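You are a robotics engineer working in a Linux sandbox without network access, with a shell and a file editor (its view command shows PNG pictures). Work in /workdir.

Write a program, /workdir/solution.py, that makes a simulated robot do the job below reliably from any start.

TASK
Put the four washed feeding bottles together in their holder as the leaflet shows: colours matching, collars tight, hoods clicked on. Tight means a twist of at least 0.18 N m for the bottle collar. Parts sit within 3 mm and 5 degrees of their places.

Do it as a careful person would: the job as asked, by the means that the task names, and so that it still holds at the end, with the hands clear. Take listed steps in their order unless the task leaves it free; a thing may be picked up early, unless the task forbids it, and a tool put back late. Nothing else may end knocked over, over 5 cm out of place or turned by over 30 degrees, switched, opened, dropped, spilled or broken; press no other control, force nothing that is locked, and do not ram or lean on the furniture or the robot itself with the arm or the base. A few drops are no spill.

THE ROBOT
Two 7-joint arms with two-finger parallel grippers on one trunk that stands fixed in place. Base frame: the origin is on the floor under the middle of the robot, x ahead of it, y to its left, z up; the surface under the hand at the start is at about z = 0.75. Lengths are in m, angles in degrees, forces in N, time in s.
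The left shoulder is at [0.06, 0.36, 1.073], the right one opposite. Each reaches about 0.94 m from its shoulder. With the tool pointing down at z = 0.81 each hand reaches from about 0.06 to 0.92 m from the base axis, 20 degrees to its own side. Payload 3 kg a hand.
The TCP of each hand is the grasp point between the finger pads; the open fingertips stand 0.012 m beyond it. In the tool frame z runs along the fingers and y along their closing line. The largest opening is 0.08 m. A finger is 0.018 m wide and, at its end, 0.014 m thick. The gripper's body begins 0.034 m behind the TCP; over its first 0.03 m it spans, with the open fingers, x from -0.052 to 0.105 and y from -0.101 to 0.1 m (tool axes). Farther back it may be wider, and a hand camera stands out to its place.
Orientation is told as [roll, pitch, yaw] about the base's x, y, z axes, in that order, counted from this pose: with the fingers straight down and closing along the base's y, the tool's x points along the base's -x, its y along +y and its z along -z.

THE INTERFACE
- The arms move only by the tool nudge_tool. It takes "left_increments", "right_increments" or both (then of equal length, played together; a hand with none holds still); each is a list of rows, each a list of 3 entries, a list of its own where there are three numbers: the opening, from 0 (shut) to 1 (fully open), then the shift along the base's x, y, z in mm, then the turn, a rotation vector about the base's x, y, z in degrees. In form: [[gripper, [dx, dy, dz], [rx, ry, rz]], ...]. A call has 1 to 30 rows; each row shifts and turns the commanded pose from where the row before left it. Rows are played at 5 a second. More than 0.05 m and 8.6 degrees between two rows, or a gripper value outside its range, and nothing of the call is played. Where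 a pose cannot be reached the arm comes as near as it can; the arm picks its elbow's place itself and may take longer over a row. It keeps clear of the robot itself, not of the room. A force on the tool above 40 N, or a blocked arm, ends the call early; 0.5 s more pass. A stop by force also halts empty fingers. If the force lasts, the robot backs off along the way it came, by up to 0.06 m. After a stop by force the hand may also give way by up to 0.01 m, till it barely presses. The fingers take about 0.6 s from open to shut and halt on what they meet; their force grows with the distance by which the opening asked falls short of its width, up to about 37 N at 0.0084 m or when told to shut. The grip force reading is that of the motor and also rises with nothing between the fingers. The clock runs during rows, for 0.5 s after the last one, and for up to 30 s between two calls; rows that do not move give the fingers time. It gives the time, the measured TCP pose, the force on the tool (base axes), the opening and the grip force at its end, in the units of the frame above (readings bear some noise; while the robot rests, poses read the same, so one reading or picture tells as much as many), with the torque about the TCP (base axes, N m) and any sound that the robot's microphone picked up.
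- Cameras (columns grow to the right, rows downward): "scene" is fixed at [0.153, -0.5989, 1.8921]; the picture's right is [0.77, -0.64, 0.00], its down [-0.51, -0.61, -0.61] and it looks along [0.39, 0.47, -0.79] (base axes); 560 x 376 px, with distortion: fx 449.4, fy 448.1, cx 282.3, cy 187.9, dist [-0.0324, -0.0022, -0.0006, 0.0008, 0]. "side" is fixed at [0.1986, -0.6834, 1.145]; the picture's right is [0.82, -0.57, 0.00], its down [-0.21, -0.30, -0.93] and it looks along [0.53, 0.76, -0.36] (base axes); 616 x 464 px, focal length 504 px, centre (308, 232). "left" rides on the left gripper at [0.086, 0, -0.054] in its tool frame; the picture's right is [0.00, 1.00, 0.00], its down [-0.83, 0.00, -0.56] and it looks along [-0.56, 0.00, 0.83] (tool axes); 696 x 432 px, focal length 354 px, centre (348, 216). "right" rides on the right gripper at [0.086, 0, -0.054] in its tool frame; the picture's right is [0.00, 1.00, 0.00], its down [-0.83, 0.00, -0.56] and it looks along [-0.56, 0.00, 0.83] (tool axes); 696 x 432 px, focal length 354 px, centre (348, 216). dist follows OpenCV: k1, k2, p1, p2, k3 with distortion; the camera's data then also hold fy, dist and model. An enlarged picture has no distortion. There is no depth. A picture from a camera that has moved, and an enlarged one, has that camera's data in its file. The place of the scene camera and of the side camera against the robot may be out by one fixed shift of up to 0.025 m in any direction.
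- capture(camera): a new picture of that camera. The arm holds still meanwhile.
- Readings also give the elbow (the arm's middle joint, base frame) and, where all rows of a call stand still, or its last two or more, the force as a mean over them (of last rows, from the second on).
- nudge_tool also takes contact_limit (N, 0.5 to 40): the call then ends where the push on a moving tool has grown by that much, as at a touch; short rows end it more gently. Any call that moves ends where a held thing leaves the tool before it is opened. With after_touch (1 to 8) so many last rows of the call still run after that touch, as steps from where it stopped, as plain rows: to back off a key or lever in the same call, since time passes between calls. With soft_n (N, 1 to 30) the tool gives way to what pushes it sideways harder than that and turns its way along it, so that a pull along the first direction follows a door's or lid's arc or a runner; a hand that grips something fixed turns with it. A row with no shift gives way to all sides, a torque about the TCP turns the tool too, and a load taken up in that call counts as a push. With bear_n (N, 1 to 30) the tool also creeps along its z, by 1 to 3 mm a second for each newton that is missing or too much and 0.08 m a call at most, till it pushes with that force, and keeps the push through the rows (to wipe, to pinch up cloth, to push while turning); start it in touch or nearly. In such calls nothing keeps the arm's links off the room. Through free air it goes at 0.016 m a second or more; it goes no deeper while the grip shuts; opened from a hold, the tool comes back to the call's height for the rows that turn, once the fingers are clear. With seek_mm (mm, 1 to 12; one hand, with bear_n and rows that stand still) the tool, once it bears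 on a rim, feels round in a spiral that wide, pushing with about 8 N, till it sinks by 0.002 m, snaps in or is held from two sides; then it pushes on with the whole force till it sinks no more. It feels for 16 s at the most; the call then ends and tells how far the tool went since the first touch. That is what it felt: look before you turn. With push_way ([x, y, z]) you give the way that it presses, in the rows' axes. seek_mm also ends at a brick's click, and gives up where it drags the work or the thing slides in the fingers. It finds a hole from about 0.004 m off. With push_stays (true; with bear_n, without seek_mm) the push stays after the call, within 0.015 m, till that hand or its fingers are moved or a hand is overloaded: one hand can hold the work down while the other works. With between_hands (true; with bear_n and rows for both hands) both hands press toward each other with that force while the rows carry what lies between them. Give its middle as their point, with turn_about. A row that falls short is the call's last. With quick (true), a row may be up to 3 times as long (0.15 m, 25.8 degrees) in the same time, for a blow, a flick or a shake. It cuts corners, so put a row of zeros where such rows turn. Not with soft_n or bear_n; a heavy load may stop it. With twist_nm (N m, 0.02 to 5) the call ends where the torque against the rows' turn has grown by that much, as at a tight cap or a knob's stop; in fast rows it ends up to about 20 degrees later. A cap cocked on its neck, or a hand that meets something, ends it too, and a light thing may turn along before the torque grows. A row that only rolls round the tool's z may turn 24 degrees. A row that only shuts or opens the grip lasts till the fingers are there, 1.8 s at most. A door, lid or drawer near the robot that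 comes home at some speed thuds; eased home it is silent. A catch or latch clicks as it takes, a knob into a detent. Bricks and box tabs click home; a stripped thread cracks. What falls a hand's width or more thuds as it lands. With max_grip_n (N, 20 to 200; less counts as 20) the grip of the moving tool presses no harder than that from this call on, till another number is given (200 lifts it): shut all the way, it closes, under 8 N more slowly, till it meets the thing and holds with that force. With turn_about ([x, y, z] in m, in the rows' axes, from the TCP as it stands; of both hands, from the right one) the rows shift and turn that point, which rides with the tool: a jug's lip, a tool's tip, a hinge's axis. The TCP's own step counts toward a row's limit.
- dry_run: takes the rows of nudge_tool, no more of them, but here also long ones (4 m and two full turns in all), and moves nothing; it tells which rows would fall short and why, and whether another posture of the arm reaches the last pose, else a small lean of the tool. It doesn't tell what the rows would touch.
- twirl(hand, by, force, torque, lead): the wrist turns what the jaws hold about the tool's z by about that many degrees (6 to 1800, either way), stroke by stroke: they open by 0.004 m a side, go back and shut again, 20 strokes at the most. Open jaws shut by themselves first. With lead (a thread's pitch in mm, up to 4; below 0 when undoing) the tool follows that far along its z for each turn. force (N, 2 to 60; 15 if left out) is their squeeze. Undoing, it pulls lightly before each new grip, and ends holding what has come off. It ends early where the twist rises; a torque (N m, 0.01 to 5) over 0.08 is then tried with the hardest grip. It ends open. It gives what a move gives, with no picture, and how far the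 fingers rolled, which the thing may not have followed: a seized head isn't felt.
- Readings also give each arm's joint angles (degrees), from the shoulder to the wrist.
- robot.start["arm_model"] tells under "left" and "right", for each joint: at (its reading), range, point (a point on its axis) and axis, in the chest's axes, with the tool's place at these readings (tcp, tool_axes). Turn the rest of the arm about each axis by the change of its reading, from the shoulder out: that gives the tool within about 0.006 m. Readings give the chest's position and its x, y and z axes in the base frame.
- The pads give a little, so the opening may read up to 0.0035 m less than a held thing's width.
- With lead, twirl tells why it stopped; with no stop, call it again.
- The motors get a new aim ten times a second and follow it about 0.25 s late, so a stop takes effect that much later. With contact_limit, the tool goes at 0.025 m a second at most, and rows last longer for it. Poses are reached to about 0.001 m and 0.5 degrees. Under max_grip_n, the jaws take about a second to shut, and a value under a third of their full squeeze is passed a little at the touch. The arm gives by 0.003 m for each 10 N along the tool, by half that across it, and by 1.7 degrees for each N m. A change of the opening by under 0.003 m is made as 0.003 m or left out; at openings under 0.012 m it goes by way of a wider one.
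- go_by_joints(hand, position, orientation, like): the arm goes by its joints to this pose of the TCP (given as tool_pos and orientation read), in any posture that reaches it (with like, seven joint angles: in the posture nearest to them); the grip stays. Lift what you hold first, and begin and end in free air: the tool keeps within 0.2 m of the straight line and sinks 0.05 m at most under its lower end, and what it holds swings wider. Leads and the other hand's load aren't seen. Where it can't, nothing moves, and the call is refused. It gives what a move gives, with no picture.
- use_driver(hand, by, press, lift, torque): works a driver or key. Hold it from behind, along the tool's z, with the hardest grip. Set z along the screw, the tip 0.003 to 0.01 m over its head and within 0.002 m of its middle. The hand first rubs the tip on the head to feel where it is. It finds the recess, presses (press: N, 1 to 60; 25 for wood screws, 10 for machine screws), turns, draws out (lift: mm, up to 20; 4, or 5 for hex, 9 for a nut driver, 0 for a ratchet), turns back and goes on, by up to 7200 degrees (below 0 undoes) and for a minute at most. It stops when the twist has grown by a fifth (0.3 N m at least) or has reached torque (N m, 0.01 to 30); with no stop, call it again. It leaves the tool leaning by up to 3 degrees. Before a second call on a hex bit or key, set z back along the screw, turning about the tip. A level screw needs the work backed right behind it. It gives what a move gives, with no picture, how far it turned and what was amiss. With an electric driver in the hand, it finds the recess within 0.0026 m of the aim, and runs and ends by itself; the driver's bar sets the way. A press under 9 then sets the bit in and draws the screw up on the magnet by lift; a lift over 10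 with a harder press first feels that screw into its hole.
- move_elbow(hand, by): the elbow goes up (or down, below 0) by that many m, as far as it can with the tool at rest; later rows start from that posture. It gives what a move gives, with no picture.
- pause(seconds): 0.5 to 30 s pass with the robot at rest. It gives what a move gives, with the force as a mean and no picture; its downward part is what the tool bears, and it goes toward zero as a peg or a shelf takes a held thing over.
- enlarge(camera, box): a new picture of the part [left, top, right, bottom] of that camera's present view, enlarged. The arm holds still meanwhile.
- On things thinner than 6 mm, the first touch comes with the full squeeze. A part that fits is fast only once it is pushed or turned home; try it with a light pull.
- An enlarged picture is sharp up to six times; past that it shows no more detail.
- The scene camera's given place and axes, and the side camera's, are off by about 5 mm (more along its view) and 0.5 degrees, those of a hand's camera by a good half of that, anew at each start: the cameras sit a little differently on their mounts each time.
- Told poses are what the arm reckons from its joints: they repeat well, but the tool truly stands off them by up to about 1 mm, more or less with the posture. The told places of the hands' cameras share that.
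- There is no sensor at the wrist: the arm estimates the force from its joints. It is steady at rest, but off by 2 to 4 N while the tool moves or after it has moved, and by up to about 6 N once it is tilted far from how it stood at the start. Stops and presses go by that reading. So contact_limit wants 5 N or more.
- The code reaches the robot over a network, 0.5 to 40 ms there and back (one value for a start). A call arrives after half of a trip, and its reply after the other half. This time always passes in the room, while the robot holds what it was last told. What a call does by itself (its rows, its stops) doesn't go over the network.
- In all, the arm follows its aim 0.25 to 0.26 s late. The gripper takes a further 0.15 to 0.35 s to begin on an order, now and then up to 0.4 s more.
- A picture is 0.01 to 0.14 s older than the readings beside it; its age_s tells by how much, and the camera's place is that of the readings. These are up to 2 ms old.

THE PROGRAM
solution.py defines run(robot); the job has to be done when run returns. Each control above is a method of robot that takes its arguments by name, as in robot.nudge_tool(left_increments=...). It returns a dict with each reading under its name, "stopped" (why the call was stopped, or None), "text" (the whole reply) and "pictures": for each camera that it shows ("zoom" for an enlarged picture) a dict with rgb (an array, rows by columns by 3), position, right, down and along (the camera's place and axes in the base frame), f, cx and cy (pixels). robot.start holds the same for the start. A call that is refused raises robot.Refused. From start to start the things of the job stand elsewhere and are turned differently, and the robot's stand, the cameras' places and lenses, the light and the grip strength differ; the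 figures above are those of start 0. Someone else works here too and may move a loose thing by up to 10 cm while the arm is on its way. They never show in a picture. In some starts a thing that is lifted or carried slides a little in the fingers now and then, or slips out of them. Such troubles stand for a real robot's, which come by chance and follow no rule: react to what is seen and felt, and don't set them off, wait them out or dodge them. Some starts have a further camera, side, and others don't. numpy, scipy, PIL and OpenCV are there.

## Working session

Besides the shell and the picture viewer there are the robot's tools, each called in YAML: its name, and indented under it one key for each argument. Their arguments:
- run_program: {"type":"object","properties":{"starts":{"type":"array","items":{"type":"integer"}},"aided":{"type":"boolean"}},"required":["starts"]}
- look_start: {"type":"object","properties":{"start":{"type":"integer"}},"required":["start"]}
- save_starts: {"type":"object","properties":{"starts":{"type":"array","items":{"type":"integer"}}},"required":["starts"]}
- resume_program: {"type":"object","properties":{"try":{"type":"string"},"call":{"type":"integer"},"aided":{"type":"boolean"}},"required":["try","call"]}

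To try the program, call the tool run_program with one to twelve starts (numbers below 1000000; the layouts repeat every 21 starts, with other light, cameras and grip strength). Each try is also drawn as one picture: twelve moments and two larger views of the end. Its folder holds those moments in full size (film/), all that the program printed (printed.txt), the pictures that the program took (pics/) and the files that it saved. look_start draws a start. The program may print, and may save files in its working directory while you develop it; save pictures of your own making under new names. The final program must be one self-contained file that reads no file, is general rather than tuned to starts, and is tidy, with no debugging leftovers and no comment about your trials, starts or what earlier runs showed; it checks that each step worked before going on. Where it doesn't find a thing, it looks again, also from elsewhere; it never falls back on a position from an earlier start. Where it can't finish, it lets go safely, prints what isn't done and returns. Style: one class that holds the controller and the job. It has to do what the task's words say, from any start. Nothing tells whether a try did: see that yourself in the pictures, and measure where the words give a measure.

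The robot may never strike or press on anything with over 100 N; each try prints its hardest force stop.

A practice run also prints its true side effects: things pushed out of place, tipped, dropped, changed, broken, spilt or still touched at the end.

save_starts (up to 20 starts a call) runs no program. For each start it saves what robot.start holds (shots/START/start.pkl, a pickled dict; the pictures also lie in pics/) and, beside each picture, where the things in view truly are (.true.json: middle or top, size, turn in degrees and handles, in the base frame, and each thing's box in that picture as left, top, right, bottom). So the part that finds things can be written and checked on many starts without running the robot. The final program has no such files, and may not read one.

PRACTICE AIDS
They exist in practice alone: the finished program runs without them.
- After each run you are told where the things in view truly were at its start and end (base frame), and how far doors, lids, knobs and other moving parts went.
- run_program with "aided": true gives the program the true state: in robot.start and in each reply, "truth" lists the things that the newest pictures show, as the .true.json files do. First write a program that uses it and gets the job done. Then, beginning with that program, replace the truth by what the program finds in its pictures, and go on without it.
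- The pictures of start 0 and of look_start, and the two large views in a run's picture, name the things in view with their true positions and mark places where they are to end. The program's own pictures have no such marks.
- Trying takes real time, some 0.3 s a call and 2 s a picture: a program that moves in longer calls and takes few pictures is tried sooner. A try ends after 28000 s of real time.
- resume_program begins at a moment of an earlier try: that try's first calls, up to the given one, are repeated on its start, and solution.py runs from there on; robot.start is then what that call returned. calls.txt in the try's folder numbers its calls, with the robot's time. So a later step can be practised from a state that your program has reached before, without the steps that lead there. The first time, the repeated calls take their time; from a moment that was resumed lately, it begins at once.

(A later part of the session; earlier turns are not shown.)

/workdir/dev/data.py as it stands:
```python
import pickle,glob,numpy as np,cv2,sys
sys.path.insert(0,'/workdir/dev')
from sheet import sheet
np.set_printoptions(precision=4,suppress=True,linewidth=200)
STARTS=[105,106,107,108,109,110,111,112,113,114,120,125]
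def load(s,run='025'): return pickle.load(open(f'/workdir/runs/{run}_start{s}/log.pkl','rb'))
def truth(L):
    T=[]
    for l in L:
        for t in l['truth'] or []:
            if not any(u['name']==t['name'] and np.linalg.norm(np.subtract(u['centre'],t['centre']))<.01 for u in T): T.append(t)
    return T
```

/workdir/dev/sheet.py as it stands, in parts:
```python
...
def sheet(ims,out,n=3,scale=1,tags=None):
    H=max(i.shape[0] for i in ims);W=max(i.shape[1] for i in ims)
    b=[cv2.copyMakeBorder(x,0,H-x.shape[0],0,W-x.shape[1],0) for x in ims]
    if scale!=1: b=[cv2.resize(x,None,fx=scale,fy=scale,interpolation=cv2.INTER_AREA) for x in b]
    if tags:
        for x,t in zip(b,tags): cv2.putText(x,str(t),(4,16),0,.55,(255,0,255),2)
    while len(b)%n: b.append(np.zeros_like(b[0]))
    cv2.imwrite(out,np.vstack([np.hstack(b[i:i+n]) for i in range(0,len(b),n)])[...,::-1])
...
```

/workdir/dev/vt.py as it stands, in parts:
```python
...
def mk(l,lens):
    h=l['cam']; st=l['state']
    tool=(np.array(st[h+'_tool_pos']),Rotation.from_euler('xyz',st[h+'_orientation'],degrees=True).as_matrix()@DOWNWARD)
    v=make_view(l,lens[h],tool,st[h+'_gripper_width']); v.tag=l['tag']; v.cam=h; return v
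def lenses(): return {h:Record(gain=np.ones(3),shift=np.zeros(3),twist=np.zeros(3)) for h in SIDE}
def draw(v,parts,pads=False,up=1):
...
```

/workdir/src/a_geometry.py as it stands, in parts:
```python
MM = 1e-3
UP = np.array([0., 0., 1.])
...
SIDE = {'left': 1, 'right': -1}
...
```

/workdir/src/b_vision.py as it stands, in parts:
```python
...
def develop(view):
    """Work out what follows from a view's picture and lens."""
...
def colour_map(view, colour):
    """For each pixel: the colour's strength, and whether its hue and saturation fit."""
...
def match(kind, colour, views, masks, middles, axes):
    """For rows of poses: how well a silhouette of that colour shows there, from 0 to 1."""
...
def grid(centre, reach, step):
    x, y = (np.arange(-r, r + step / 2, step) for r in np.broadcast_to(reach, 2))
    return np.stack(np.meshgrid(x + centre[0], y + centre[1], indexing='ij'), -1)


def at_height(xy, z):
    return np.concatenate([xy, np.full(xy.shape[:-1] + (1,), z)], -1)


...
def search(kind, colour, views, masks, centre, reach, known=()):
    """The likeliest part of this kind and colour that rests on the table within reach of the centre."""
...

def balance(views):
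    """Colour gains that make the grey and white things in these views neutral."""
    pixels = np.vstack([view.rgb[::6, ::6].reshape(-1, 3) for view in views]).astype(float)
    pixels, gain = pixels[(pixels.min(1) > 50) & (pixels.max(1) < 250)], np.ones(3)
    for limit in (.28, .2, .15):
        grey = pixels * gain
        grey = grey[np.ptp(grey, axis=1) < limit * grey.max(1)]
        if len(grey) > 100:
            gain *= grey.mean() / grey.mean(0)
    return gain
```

View /tmp/m.png

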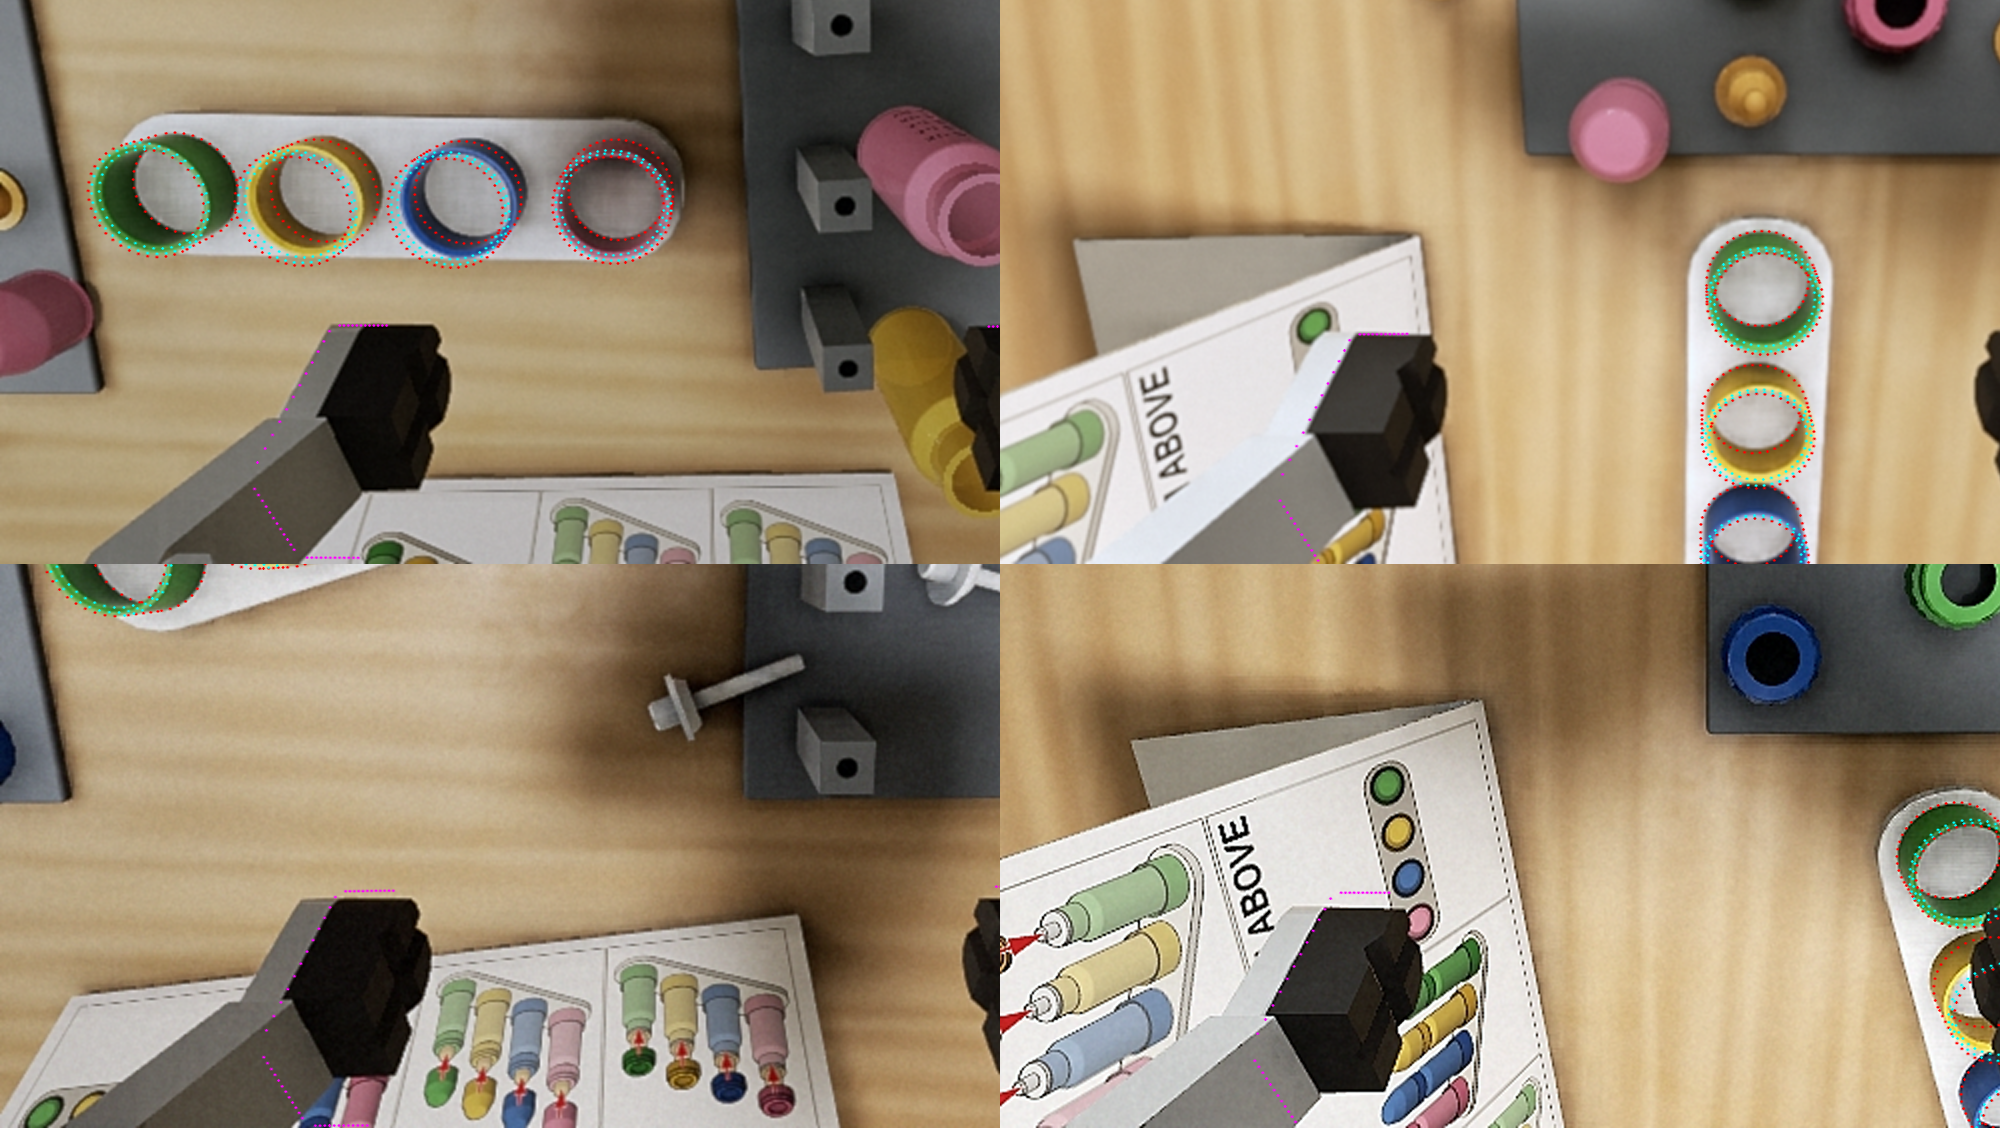

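```bash
cd /workdir && cat dev/sheet.py; cat dev/cal0.py | head -60; wc -l dev/*.py
```

```text
import pickle,sys,cv2,numpy as np,glob
def sheet(ims,out,n=3,scale=1,tags=None):
    H=max(i.shape[0] for i in ims);W=max(i.shape[1] for i in ims)
    b=[cv2.copyMakeBorder(x,0,H-x.shape[0],0,W-x.shape[1],0) for x in ims]
    if scale!=1: b=[cv2.resize(x,None,fx=scale,fy=scale,interpolation=cv2.INTER_AREA) for x in b]
    if tags:
        for x,t in zip(b,tags): cv2.putText(x,str(t),(4,16),0,.55,(255,0,255),2)
    while len(b)%n: b.append(np.zeros_like(b[0]))
    cv2.imwrite(out,np.vstack([np.hstack(b[i:i+n]) for i in range(0,len(b),n)])[...,::-1])
def log(run): return pickle.load(open(glob.glob(f'/workdir/runs/{run}*/log.pkl')[0],'rb'))
if __name__=='__main__':
    L=log(sys.argv[1]); idx=[int(a) for a in sys.argv[4:]] or range(len(L))
    sheet([L[i]['rgb'] for i in idx],'/tmp/m.png',int(sys.argv[2]),float(sys.argv[3]),[f"{i} {L[i]['tag']}" for i in idx])
from vcore import *
from sheet import *
from xlib import rpy
from scipy.optimize import least_squares
np.set_printoptions(precision=2,suppress=True,linewidth=200)
PROF=dict(
teat=[(0,0),(18,0),(18,2.9),(12.5,2.9),(12.5,16.2),(11.6,18),(5.8,24.2),(5.3,26),(5.7,33),(4.7,35.2),(2.3,36.8),(0,37.5)],
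collar=[(19,0),(25,0),(25,13),(21.8,13),(21.8,18.7),(20.6,20),(13.3,20),(13.3,17),(19,17)],
hood=[(22.5,0),(25,0),(25,27),(16.5,45.3),(13.4,47),(0,47),(0,45),(15,44),(22.5,27)],
bottle=[(0,0),(23,0),(25,2.5),(25,87.2),(23.9,89.4),(18.5,96),(18.5,112),(15,112),(15,2),(0,2)],
ring=[(26.2,10),(30,10),(30,34),(28.3,34),(26.2,32)],
tube=[(0,0),(4,0),(4,60),(12,60),(14.5,66),(17.5,66),(17.5,69),(7.5,69),(7.5,80.6),(6,82),(0,82)])
SH={k:make_shape(v) for k,v in PROF.items()}
def fit1(v,kind,p,a,sigs=(1.5,1,.7,.5,.3,.3),coarse=True):
    sh=SH[kind]; p=np.array(p,float)
    if coarse:
        o=outline(sh,p,a,v.c); u,n,z=image_edges(v,o)
        B=cv2.GaussianBlur(v.lab,(0,0),1.5); gx=cv2.Sobel(B,-1,1,0)/8; gy=cv2.Sobel(B,-1,0,1)/8
        R=int(8*MM*v.f/z.mean()); S=np.mgrid[-R:R+1:2,-R:R+1:2].reshape(2,-1).T
        q=np.clip((u+S[:,None]).astype(int),0,[gx.shape[1]-1,gx.shape[0]-1])
        g=np.linalg.norm(gx[q[...,1],q[...,0]]*n[:,:1]+gy[q[...,1],q[...,0]]*n[:,1:],axis=2)
        b=S[(g/(g+1.5)).sum(1).argmax()]; p=p+b@v.M[:2]*z.mean()/v.f
    for sg in sigs:
        o=outline(sh,p,a,v.c,1*MM); u,n,z=image_edges(v,o); px=v.f/z.mean()*MM
        d,w=find_edges(v,u,n,max(sg*px,.8)); d=d/px; w=w/(1+(d/sg*1.5)**2)
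        G=n@v.M[:2]-((n*(u-v.o)).sum(1)/v.f)[:,None]*v.M[2]
        p=p+np.linalg.solve(G.T@(G*w[:,None])+.01*np.eye(3),G.T@(w*d))*MM
    return p
if __name__=='__main__':
  L=log('006')
  init=dict(teat=([.533,-.115,.758],UP),collar=([.605,-.134,.758],UP),hood=([.741,-.071,.758],UP),ring=([.668,.019,.75],UP),bottle=([.649,.405,.758],UP))
  a=unit([-.18,.96,.21]); init['tube']=(np.array([.469,.466,.77])-a*.041,a)
  for k,y in enumerate((.25,.173,.096)): init[f'ring{k}']=([.670+(y-.135)*.017,y,.75],UP)
  for h in('left','right'):
    obs=[]
    for p in L:
        if p['cam']!=h or p['tag']=='fing': continue
        v=make_view(p)
        for name in(['ring0','ring1','ring2'] if p['tag']=='holder' else [p['tag']]):
            q=fit1(v,name.rstrip('012'),*init[name]); obs.append((name,v,v.M@(q-v.c)))
    names=sorted({o[0] for o in obs})
    def res(x,zz=False):
        r=[]
        for nm,v,q in obs:
            w=v.c+v.M.T@(turn(x[3:6]*MM)@q+x[:3]*MM); e=(w-init[nm][0])/MM-x[6+3*names.index(nm):][:3]
            r.append(v.M@e*[1,1,.5])
        for i,nm in enumerate(names):
            if nm!='tube': r.append([x[8+3*i]*.5])
        return np.concatenate(r+[x[:3]*.05,x[3:6]*.03])
    s=least_squares(res,np.zeros(6+3*len(names)))
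    print(h,s.x[:6],np.sqrt(np.mean(s.fun**2))); print(names,s.x[6:].reshape(-1,3).T); print(s.fun[:3*len(obs)].reshape(-1,3).T)
    M0=np.array([[0,1,0],[-.826,0,-.563],[-.563,0,.826]]); print('tool frame',M0.T@s.x[:3])
  ims=[]
  for p in L[1:9]: print(p['state'][p['cam']+'_gripper_width'],end=' ')
  sheet([cv2.resize(L[i]['rgb'][300:425,x:x+150],None,fx=6,fy=6,interpolation=cv2.INTER_CUBIC) for i,x in((1,470),(4,270))],'/tmp/m.png',2)
   55 dev/cal0.py
   12 dev/data.py
   25 dev/e1.py
   25 dev/e10.py
   21 dev/e11.py
   14 dev/e12.py
   33 dev/e13.py
   18 dev/e14.py
   13 dev/e15.py
   19 dev/e16.py
   31 dev/e17.py
   35 dev/e18.py
   24 dev/e2.py
   26 dev/e3.py
   36 dev/e4.py
   26 dev/e5.py
   12 dev/e6.py
   12 dev/e7.py
   24 dev/e8.py
   22 dev/e9.py
   28 dev/kin.py
   62 dev/measure.py
   14 dev/montage.py
   13 dev/sheet.py
    8 dev/truth.py
   87 dev/vcore.py
   28 dev/vt.py
   61 dev/xlib.py
   52 dev/xvis.py
  836 total
```

```bash
cd /workdir && cat > /tmp/t2.py <<'E'
exec(open('/workdir/dev/vt.py').read())
ims=[]
for s in (105,109,111):
    L=load(s)
    print([(l['tag'],l['cam'],round(l['f'],1),l['cx'],l['cy'],l['rgb'].shape, l.get('dist'),l['state'][l['cam']+'_gripper_width']) for l in L if l['tag']!='survey'])
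    for i in (2,6):
        l=L[i]; im=l['rgb'][290:432,120:300]
        im=(255*(im/255.)**.55).astype(np.uint8)
        ims.append(cv2.resize(im,None,fx=4,fy=4,interpolation=cv2.INTER_CUBIC))
sheet(ims,'/tmp/m.png',2,1)
print(L[0]['truth'])
E
python3 /tmp/t2.py
```

```text
[('first', 'left', 353.6, 348.0, 216.0, (432, 696, 3), None, 0.08), ('close tube', 'left', 353.6, 348.0, 216.0, (432, 696, 3), None, 0.0601), ('close feeding', 'left', 353.6, 348.0, 216.0, (432, 696, 3), None, 0.0601), ('close holder', 'left', 353.6, 348.0, 216.0, (432, 696, 3), None, 0.0601), ('close hood', 'right', 353.6, 348.0, 216.0, (432, 696, 3), None, 0.0601), ('close collar', 'right', 353.6, 348.0, 216.0, (432, 696, 3), None, 0.0601), ('close teat', 'right', 353.6, 348.0, 216.0, (432, 696, 3), None, 0.0601)]
[('first', 'left', 353.6, 348.0, 216.0, (432, 696, 3), None, 0.08), ('close tube', 'left', 353.6, 348.0, 216.0, (432, 696, 3), None, 0.06), ('close feeding', 'left', 353.6, 348.0, 216.0, (432, 696, 3), None, 0.06), ('close holder', 'left', 353.6, 348.0, 216.0, (432, 696, 3), None, 0.06), ('close hood', 'right', 353.6, 348.0, 216.0, (432, 696, 3), None, 0.06), ('close collar', 'right', 353.6, 348.0, 216.0, (432, 696, 3), None, 0.06), ('close teat', 'right', 353.6, 348.0, 216.0, (432, 696, 3), None, 0.06)]
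[('first', 'left', 353.6, 348.0, 216.0, (432, 696, 3), None, 0.08), ('close tube', 'left', 353.6, 348.0, 216.0, (432, 696, 3), None, 0.06), ('close feeding', 'left', 353.6, 348.0, 216.0, (432, 696, 3), None, 0.06), ('close holder', 'left', 353.6, 348.0, 216.0, (432, 696, 3), None, 0.06), ('close hood', 'right', 353.6, 348.0, 216.0, (432, 696, 3), None, 0.06), ('close collar', 'right', 353.6, 348.0, 216.0, (432, 696, 3), None, 0.06), ('close teat', 'right', 353.6, 348.0, 216.0, (432, 696, 3), None, 0.06)]
[{'name': 'bottle holder', 'centre': [0.582, -0.021, 0.767], 'size': [0.306, 0.08, 0.034], 'yaw': -70.0, 'tilt': 0, 'foot_top_z': [0.75, 0.784]}, {'name': 'feeding bottle', 'centre': [0.526, 0.368, 0.814], 'size': [0.05, 0.05, 0.112], 'yaw': 54.0, 'tilt': 0, 'foot_top_z': [0.758, 0.87]}, {'name': 'vent tube', 'centre': [0.451, 0.218, 0.77], 'size': [0.035, 0.035, 0.082], 'yaw': -136.0, 'tilt': 78, 'foot_top_z': [0.741, 0.798]}, {'name': 'rubber teat', 'centre': [0.415, -0.238, 0.777], 'size': [0.036, 0.036, 0.038], 'yaw': -90.0, 'tilt': 0, 'foot_top_z': [0.758, 0.795]}, {'name': 'feeding bottle', 'centre': [0.421, 0.321, 0.814], 'size': [0.05, 0.05, 0.112], 'yaw': -93.0, 'tilt': 0, 'foot_top_z': [0.758, 0.87]}, {'name': 'vent tube', 'centre': [0.55, 0.257, 0.77], 'size': [0.035, 0.035, 0.082], 'yaw': 97.0, 'tilt': 78, 'foot_top_z': [0.744, 0.796]}, {'name': 'rubber teat', 'centre': [0.534, -0.474, 0.769], 'size': [0.036, 0.036, 0.038], 'yaw': 115.0, 'tilt': 0, 'foot_top_z': [0.75, 0.787]}, {'name': 'feeding bottle', 'centre': [0.684, 0.382, 0.814], 'size': [0.05, 0.05, 0.112], 'yaw': -40.0, 'tilt': 0, 'foot_top_z': [0.758, 0.87]}, {'name': 'vent tube', 'centre': [0.544, 0.181, 0.768], 'size': [0.035, 0.035, 0.082], 'yaw': 179.0, 'tilt': 73, 'foot_top_z': [0.739, 0.796]},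 {'name': 'rubber teat', 'centre': [0.415, -0.397, 0.777], 'size': [0.036, 0.036, 0.038], 'yaw': -85.0, 'tilt': 0, 'foot_top_z': [0.758, 0.795]}, {'name': 'feeding bottle', 'centre': [0.495, 0.293, 0.814], 'size': [0.05, 0.05, 0.112], 'yaw': -90.0, 'tilt': 0, 'foot_top_z': [0.758, 0.87]}, {'name': 'vent tube', 'centre': [0.706, 0.258, 0.791], 'size': [0.035, 0.035, 0.082], 'yaw': -64.0, 'tilt': 0, 'foot_top_z': [0.75, 0.832]}, {'name': 'rubber teat', 'centre': [0.687, -0.244, 0.777], 'size': [0.036, 0.036, 0.038], 'yaw': -1.0, 'tilt': 0, 'foot_top_z': [0.758, 0.795]}, {'name': 'bottle collar', 'centre': [0.676, -0.463, 0.764], 'size': [0.05, 0.05, 0.02], 'yaw': -93.0, 'tilt': 11, 'foot_top_z': [0.75, 0.779]}, {'name': 'bottle hood', 'centre': [0.655, -0.398, 0.781], 'size': [0.05, 0.05, 0.047], 'yaw': -90.0, 'tilt': 0, 'foot_top_z': [0.758, 0.805]}, {'name': 'bottle collar', 'centre': [0.709, -0.323, 0.765], 'size': [0.05, 0.05, 0.02], 'yaw': 24.0, 'tilt': 13, 'foot_top_z': [0.748, 0.782]}]
```

View /tmp/m.png

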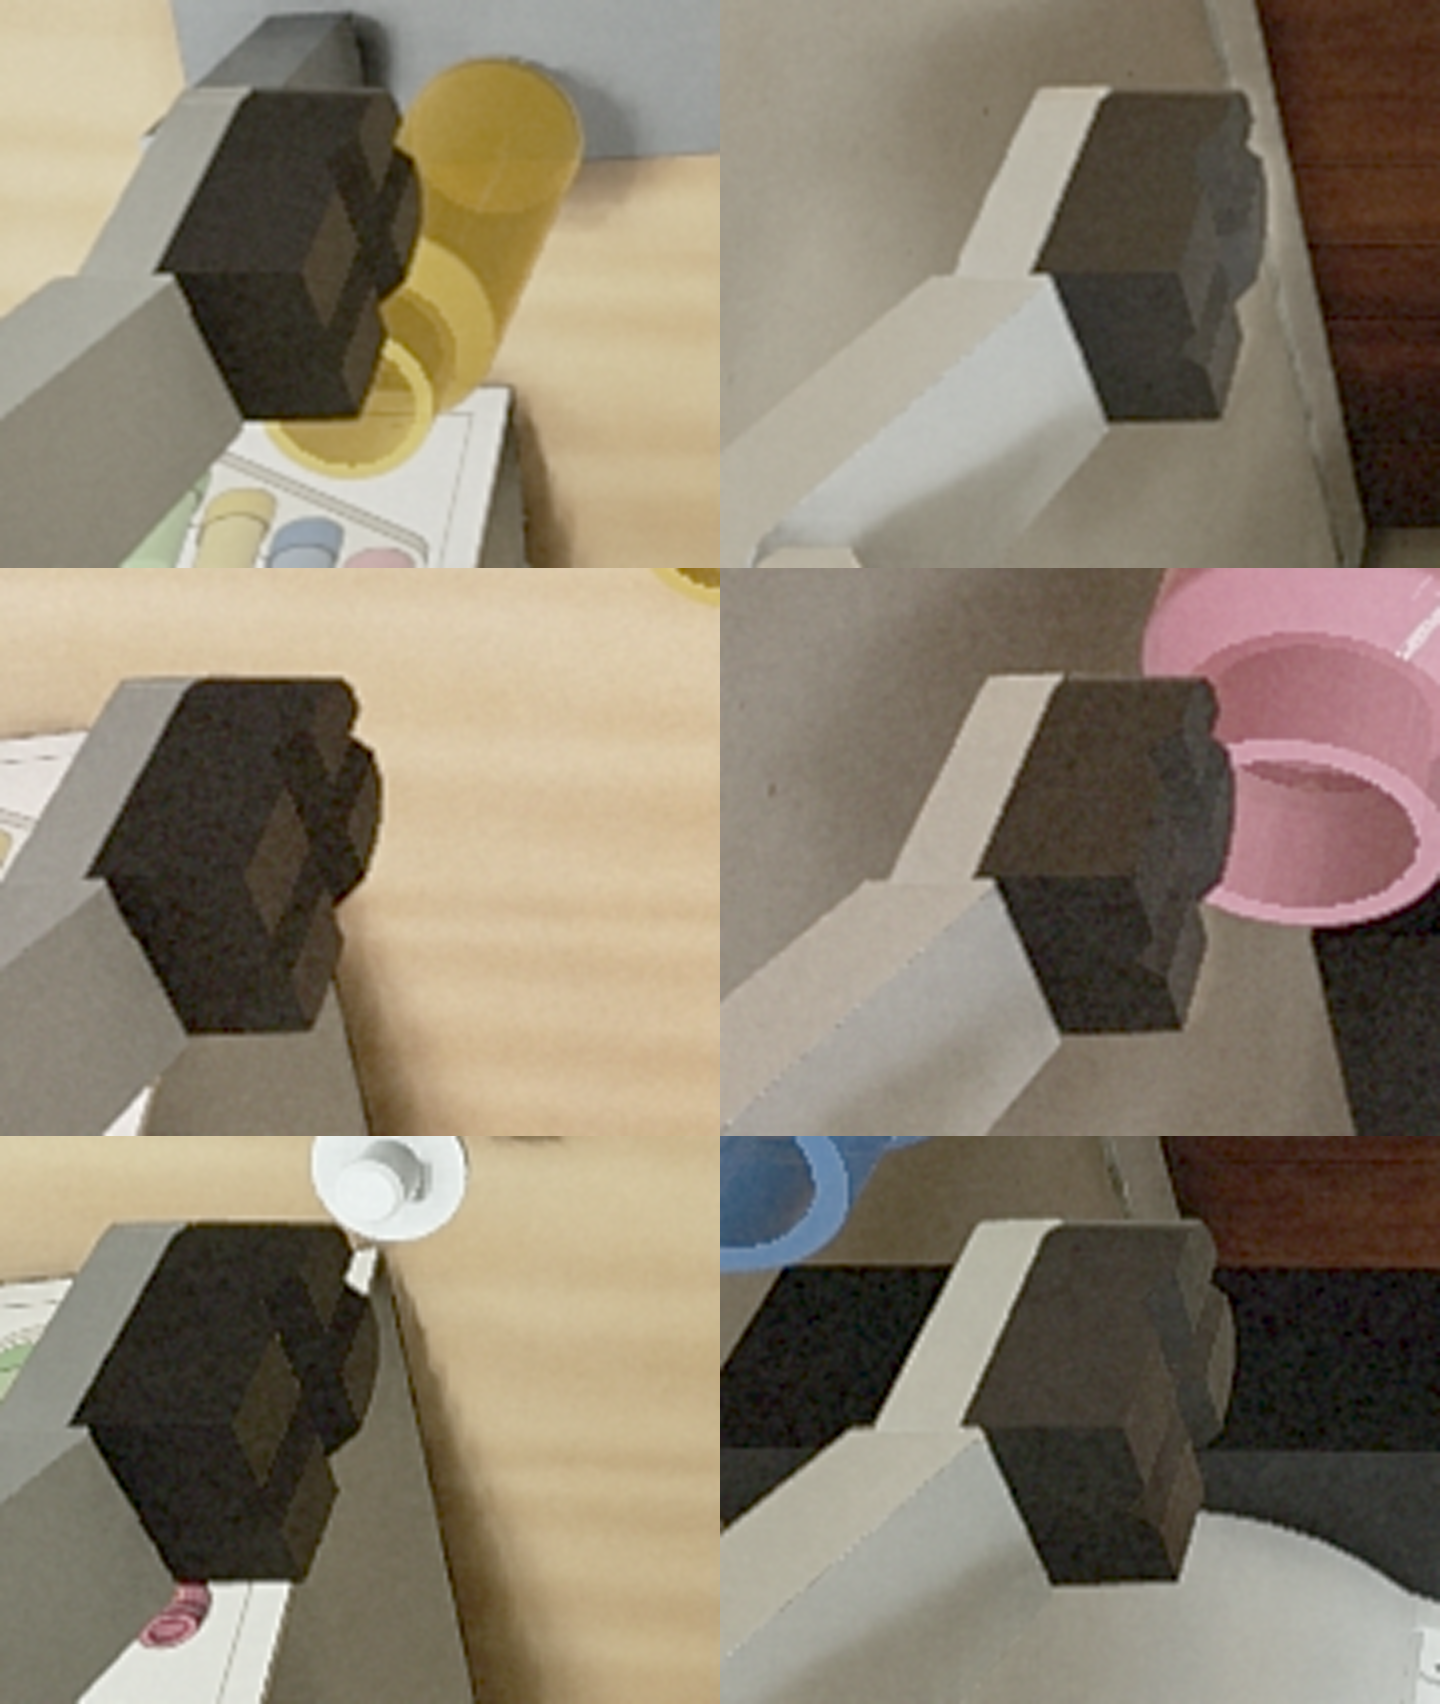

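```bash
cd /workdir && cat > /tmp/t2.py <<'E'
exec(open('/workdir/dev/vt.py').read())
for s in STARTS:
    L=load(s); lens=lenses()
    out=[]
    for l in (L[0],L[-1]):
        v=mk(l,lens); out+= [((v.told-v.tool[0])@v.tool[1]/MM).round(1), (v.told_axes[2]@v.tool[1]).round(3)]
    print(s,*out,l['f'],l['rgb'].shape)
L=load(105); lens=lenses(); V=[mk(l,lens) for l in L]
rings=[search('ring',c,V[:1],[V[0].clear],(.65,.05),(.25,.35)) for c in COLOURS]
for r in rings: print(r.p)
ims=[draw(V[i],rings) for i in (0,1,3,5,9,11)]
sheet(ims,'/tmp/m.png',2,1.3)
E
python3 /tmp/t2.py
```

```text
105 [ 84.6  -0.1 -53.7] [-0.563  0.     0.827] [ 86.2   0.1 -53.7] [-0.563  0.     0.827] 353.6 (432, 696, 3)
106 [ 87.2  -0.4 -52.7] [-0.562  0.001  0.827] [ 86.1   0.2 -53.8] [-0.561  0.002  0.828] 353.6 (432, 696, 3)
107 [ 85.3  -0.3 -53.6] [-0.562  0.001  0.827] [ 84.7   0.1 -51. ] [-0.562 -0.     0.827] 353.6 (432, 696, 3)
108 [ 86.7   0.9 -52.9] [-0.563 -0.001  0.826] [ 86.   -0.4 -53.6] [-0.563 -0.001  0.826] 353.6 (432, 696, 3)
109 [ 85.5   0.9 -53.3] [-0.563  0.001  0.826] [ 85.9  -0.3 -53.8] [-0.562  0.002  0.827] 353.6 (432, 696, 3)
110 [ 85.3   1.1 -53.6] [-0.562 -0.001  0.827] [ 86.4  -0.5 -53.8] [-0.562 -0.     0.827] 353.6 (432, 696, 3)
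111 [ 85.8  -1.4 -53.1] [-0.562 -0.001  0.827] [ 86.6   0.3 -53.2] [-0.561 -0.001  0.828] 353.6 (432, 696, 3)
112 [ 85.3   1.2 -53.2] [-0.563 -0.     0.827] [ 85.9  -0.1 -53.6] [-0.564  0.001  0.826] 353.6 (432, 696, 3)
113 [ 86.1  -0.8 -53.4] [-0.563 -0.     0.826] [ 86.1  -0.  -53.8] [-0.562  0.     0.827] 353.6 (432, 696, 3)
114 [ 87.1  -0.6 -52.8] [-0.562  0.     0.827] [ 86.1   0.5 -53.3] [-0.563  0.001  0.827] 353.6 (432, 696, 3)
120 [ 86.7   0.9 -53.2] [-0.562  0.002  0.827] [ 86.    0.2 -53.7] [-0.562  0.001  0.827] 353.6 (432, 696, 3)
125 [ 86.5   1.1 -53. ] [-0.563  0.001  0.827] [ 86.2  -0.2 -53.5] [-0.562  0.001  0.827] 353.6 (432, 696, 3)
[0.6735 0.2498 0.7588]
[0.6789 0.1773 0.7593]
[0.6739 0.0964 0.7508]
[0.671  0.0178 0.7559]
```

View /tmp/m.png

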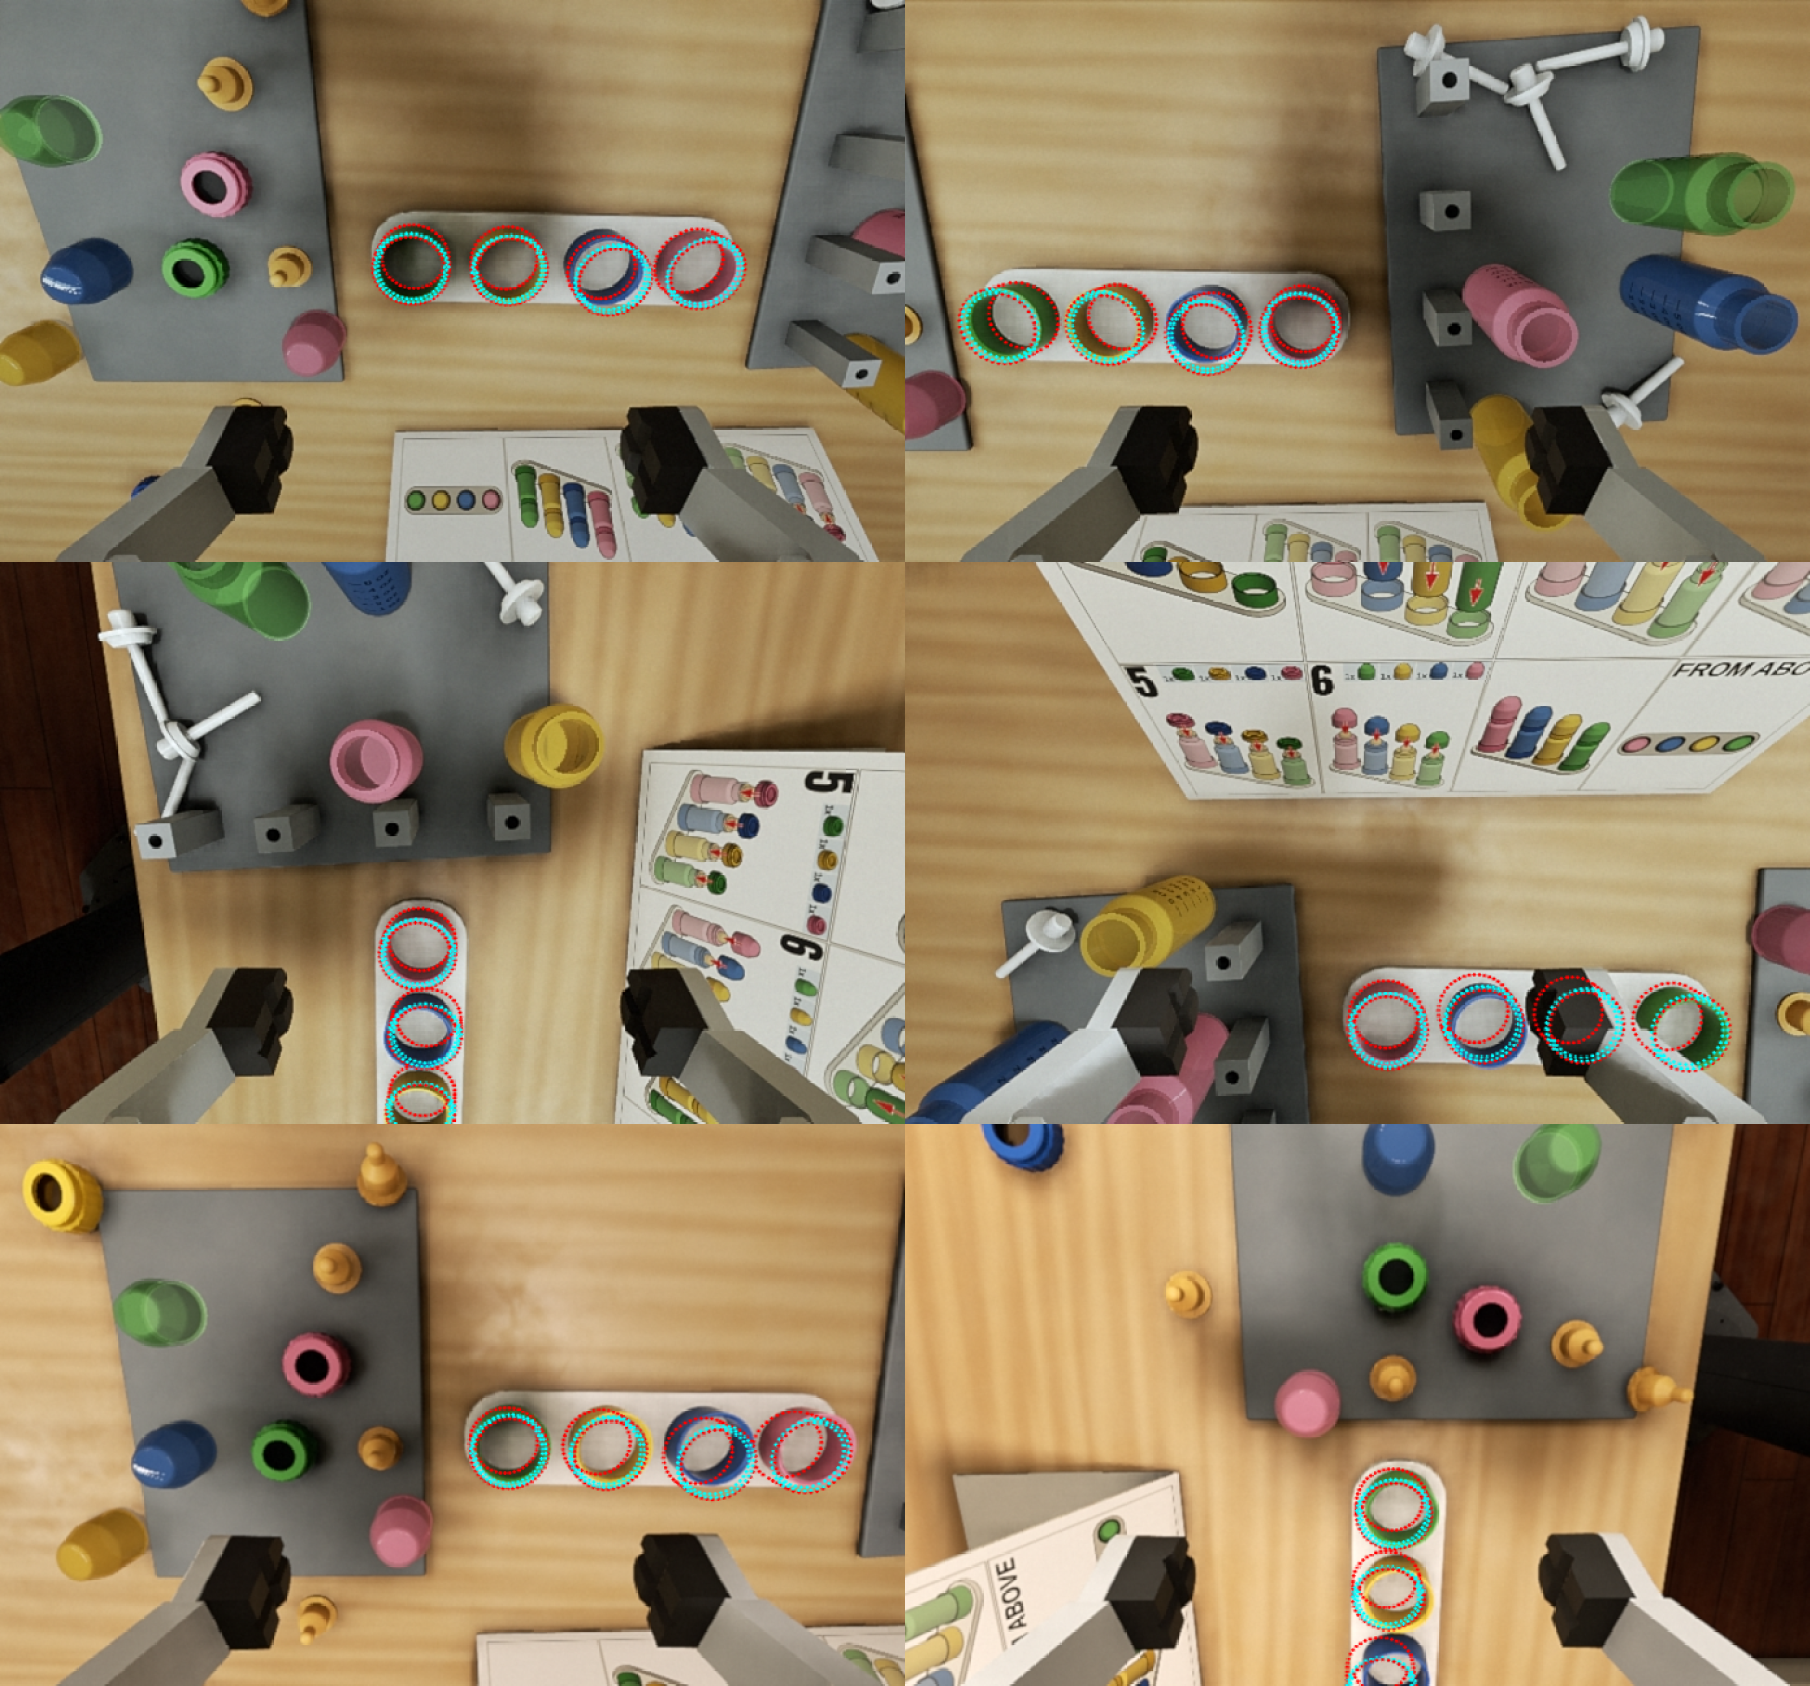

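```bash
cd /workdir && cat > /tmp/t2.py <<'E'
exec(open('/workdir/dev/vt.py').read())
ims=[]
for s in (105,125):
  L=load(s); lens=lenses(); V=[mk(l,lens) for l in L[:6]]
  lens['left'].gain=balance(V); [develop(v) for v in V]; print(lens['left'].gain)
  rings=[search('ring',c,V[:1],[V[0].clear],(.65,.05),(.25,.35)) for c in COLOURS]
  for r in rings: print(r.p,r.score)
  v=V[0]
  ims.append(draw(v,rings))
  for c in ('blue',):
    m=colour_map(v,c); ims.append(np.dstack([np.clip(m[...,0]*3+128,0,255),np.clip(m[...,0]*3+128,0,255),m[...,1]*255]).astype(np.uint8))
  r=rings[1]
  xy=grid(r.p,.012,.002); sc=match('ring','blue',[v],[v.clear],at_height(xy,.772).reshape(-1,3),np.tile(UP,(xy.size//2,1))).reshape(xy.shape[:2])
  print((sc*100).astype(int))
sheet(ims,'/tmp/m.png',2,1.3)
E
python3 /tmp/t2.py
```

```text
[0.9927 0.9821 1.0275]
[0.6731 0.2488 0.7603] 0.777843713760376
[0.6776 0.178  0.76  ] 0.4964322566986084
[0.6739 0.0964 0.7507] 0.75
[0.6724 0.0174 0.7519] 0.7376562595367432
[[ 9  8 18 18 16 18 20 15 12 11 10  7  9]
 [10 13 25 30 25 24 19 15 14 11 11  8  6]
 [14 24 26 36 35 29 24 18 15 11 12  9  5]
 [15 25 37 49 43 30 26 21 14 12 13 10 10]
 [16 23 39 44 41 34 23 19 14 12 10  9  8]
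 [20 23 31 33 38 39 25 22 17 14 10  9  5]
 [17 23 27 26 28 43 49 37 19 12 10 10  9]
 [19 17 22 24 23 34 45 39 19 13  7  8  8]
 [18 14 18 18 18 19 26 28 21 13 10  5  5]
 [14 14 15 17 16 15 14 17 13 15 10  9  6]
 [11 10 13 14 11 10 10  8 11 12 10  8  5]
 [11  8 11 11  8  8 10  7  5  8  9 12  7]
 [ 9  8  8 10  6  6  7  7  5  5  7  6  6]]
[0.9161 0.9866 1.1099]
[0.7765 0.2383 0.76  ] 0.22790364921092987
[0.6586 0.3993 0.761 ] 0.24512195598504705
[ 0.7055 -0.243   0.76  ] 0.2529817819595337
[0.76   0.0058 0.7603] 0.7166666507720947
[[ 5  3  1  1  2  3  3  7  6  3  1  1  3]
 [ 4  4  2  2  1  2  2  3  4  2  1  2  2]
 [ 9  6  3  2  1  2  1  2  2  1  1  2  5]
 [13 12 11  7  4  4  2  5  6  3  4  5  6]
 [14 13 14 13 14  8  4  5  6  1  2  4  5]
 [ 9 10 16 18 16 16 14 13  8  2  3  3  1]
 [ 4  5  6 10 12 18 21 23 19 12  5  3  2]
 [ 4  7  4  4  4  8 18 19 18 15 15 12  9]
 [ 3  3  3  2  2  2  7 14 15 18 18 17 16]
 [ 2  2  1  1  2  3  5  8  6  8  8 11 14]
 [ 0  0  0  0  2  3  5  6  4  5  8  9 10]
 [ 2  0  0  1  3  5  6  5  4  6  5  3  8]
 [ 1  2  3  2  4  9  7  4  4  8  7  4  3]]
```

View /tmp/m.png

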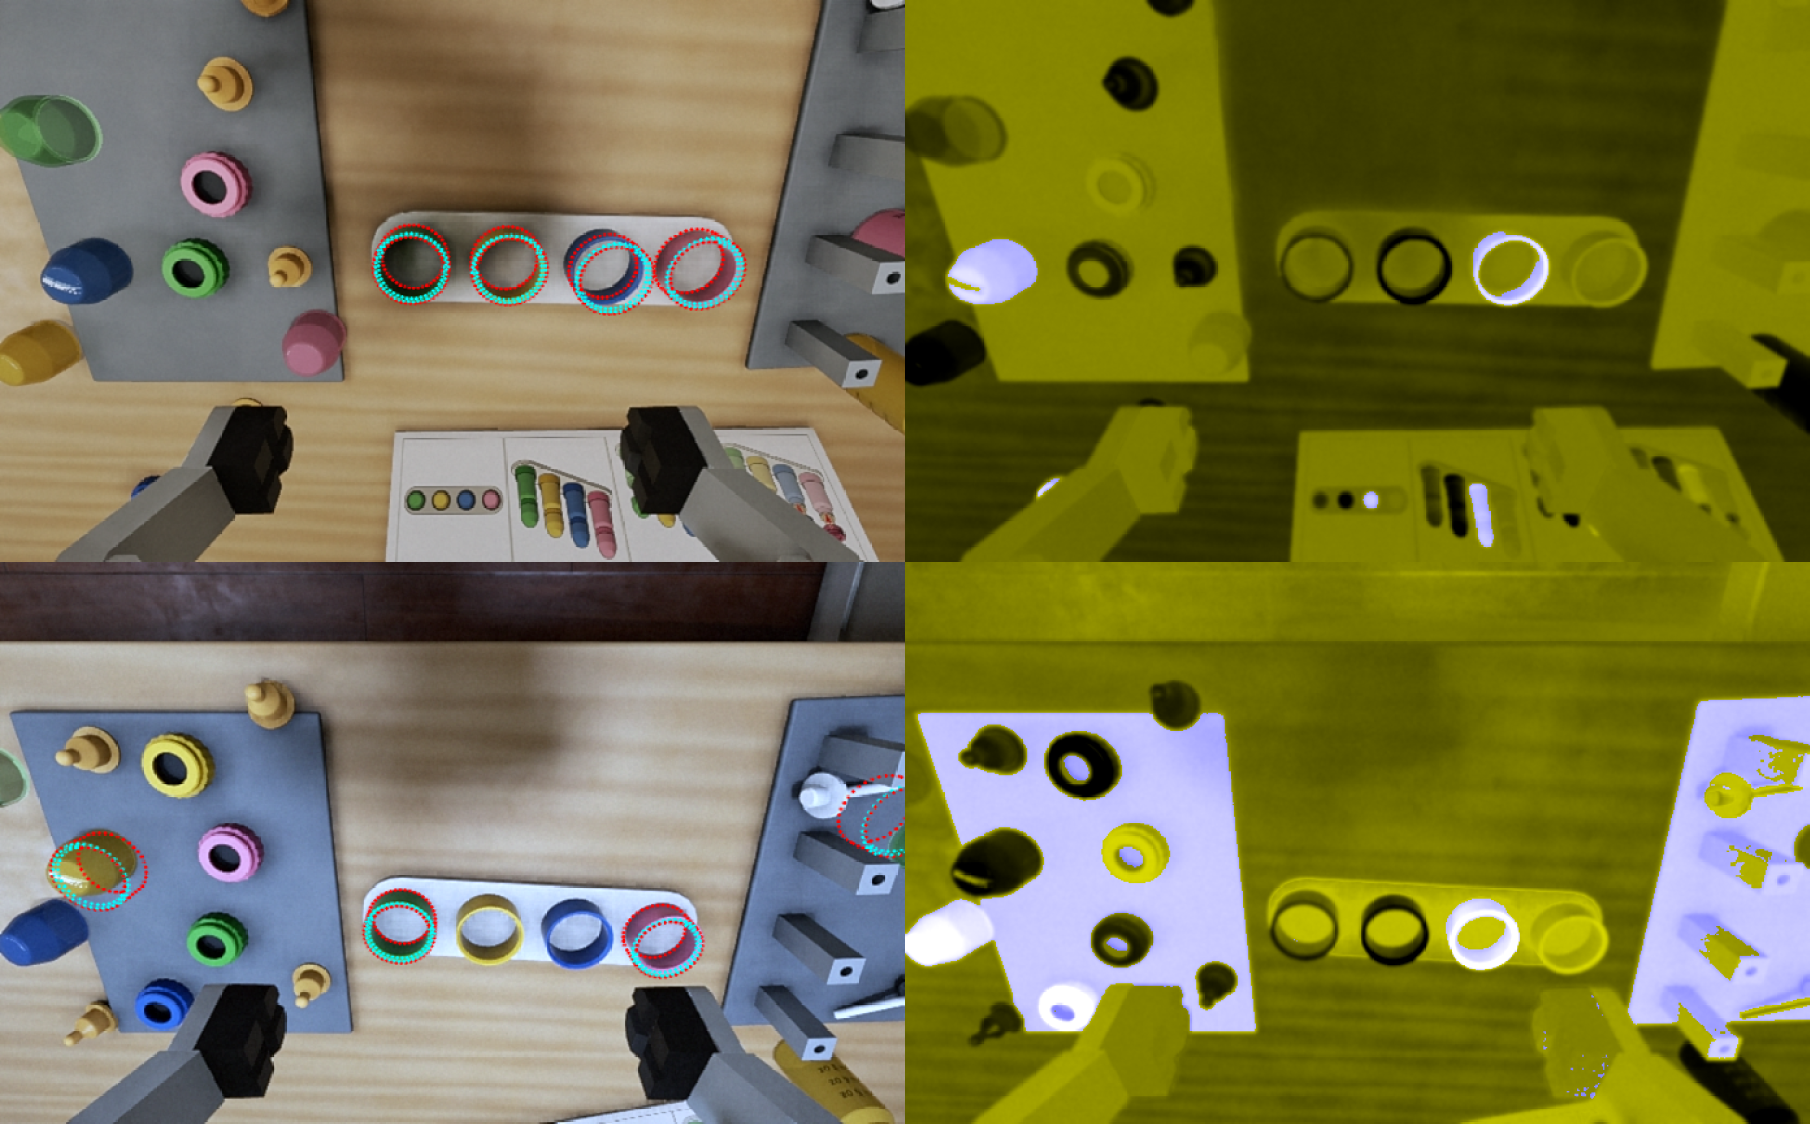

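```bash
cd /workdir && python3 - <<'E'
import re
s=open('src/b_vision.py').read()
i=s.index('def balance')
s=s[:i]+'''def balance(views):
    """Colour gains that make the whitest things in these views neutral."""
    pixels = np.vstack([view.rgb[::4, ::4].reshape(-1, 3) for view in views]).astype(float)
    pixels = pixels[pixels.max(1) < 250]
    white = np.median(pixels[pixels.min(1) >= np.percentile(pixels.min(1), 97)], 0)
    return white.mean() / white
'''
open('src/b_vision.py','w').write(s)
E
cat > /tmp/t2.py <<'E'
exec(open('/workdir/dev/vt.py').read())
ims=[]
for s in STARTS:
  L=load(s); lens=lenses(); V=[mk(l,lens) for l in L if not l['tag'].startswith('close')]
  for h in SIDE: lens[h].gain=balance([v for v in V if v.cam==h])
  print(s,lens['left'].gain.round(2),balance(V[:1]).round(2),lens['right'].gain.round(2))
  ims.append(draw(V[1],[])); ims.append(draw(V[-4],[]))
sheet(ims,'/tmp/m.png',4,.7)
E
python3 /tmp/t2.py
```

```text
105 [0.99 0.99 1.02] [0.99 0.98 1.03] [0.94 1.   1.07]
106 [1.01 0.98 1.  ] [1.01 0.98 1.01] [0.9  1.01 1.11]
107 [0.97 1.   1.04] [0.96 1.   1.05] [0.96 0.99 1.05]
108 [0.96 0.99 1.05] [0.96 0.99 1.06] [1.   0.98 1.02]
109 [0.97 1.   1.04] [0.97 1.   1.03] [0.97 1.   1.03]
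110 [1.01 1.   1.  ] [1. 1. 1.] [1. 1. 1.]
111 [0.99 0.98 1.04] [0.99 0.97 1.03] [0.96 0.98 1.07]
112 [1.01 0.98 1.01] [1.01 0.99 1.01] [0.97 1.   1.04]
113 [0.95 0.99 1.07] [0.94 0.99 1.07] [0.96 1.   1.05]
114 [0.97 0.99 1.04] [0.97 0.99 1.04] [0.96 1.   1.04]
120 [0.97 1.   1.04] [0.96 1.   1.04] [0.97 0.99 1.04]
125 [1.02 1.01 0.97] [1.03 1.01 0.96] [1.03 1.   0.97]
```

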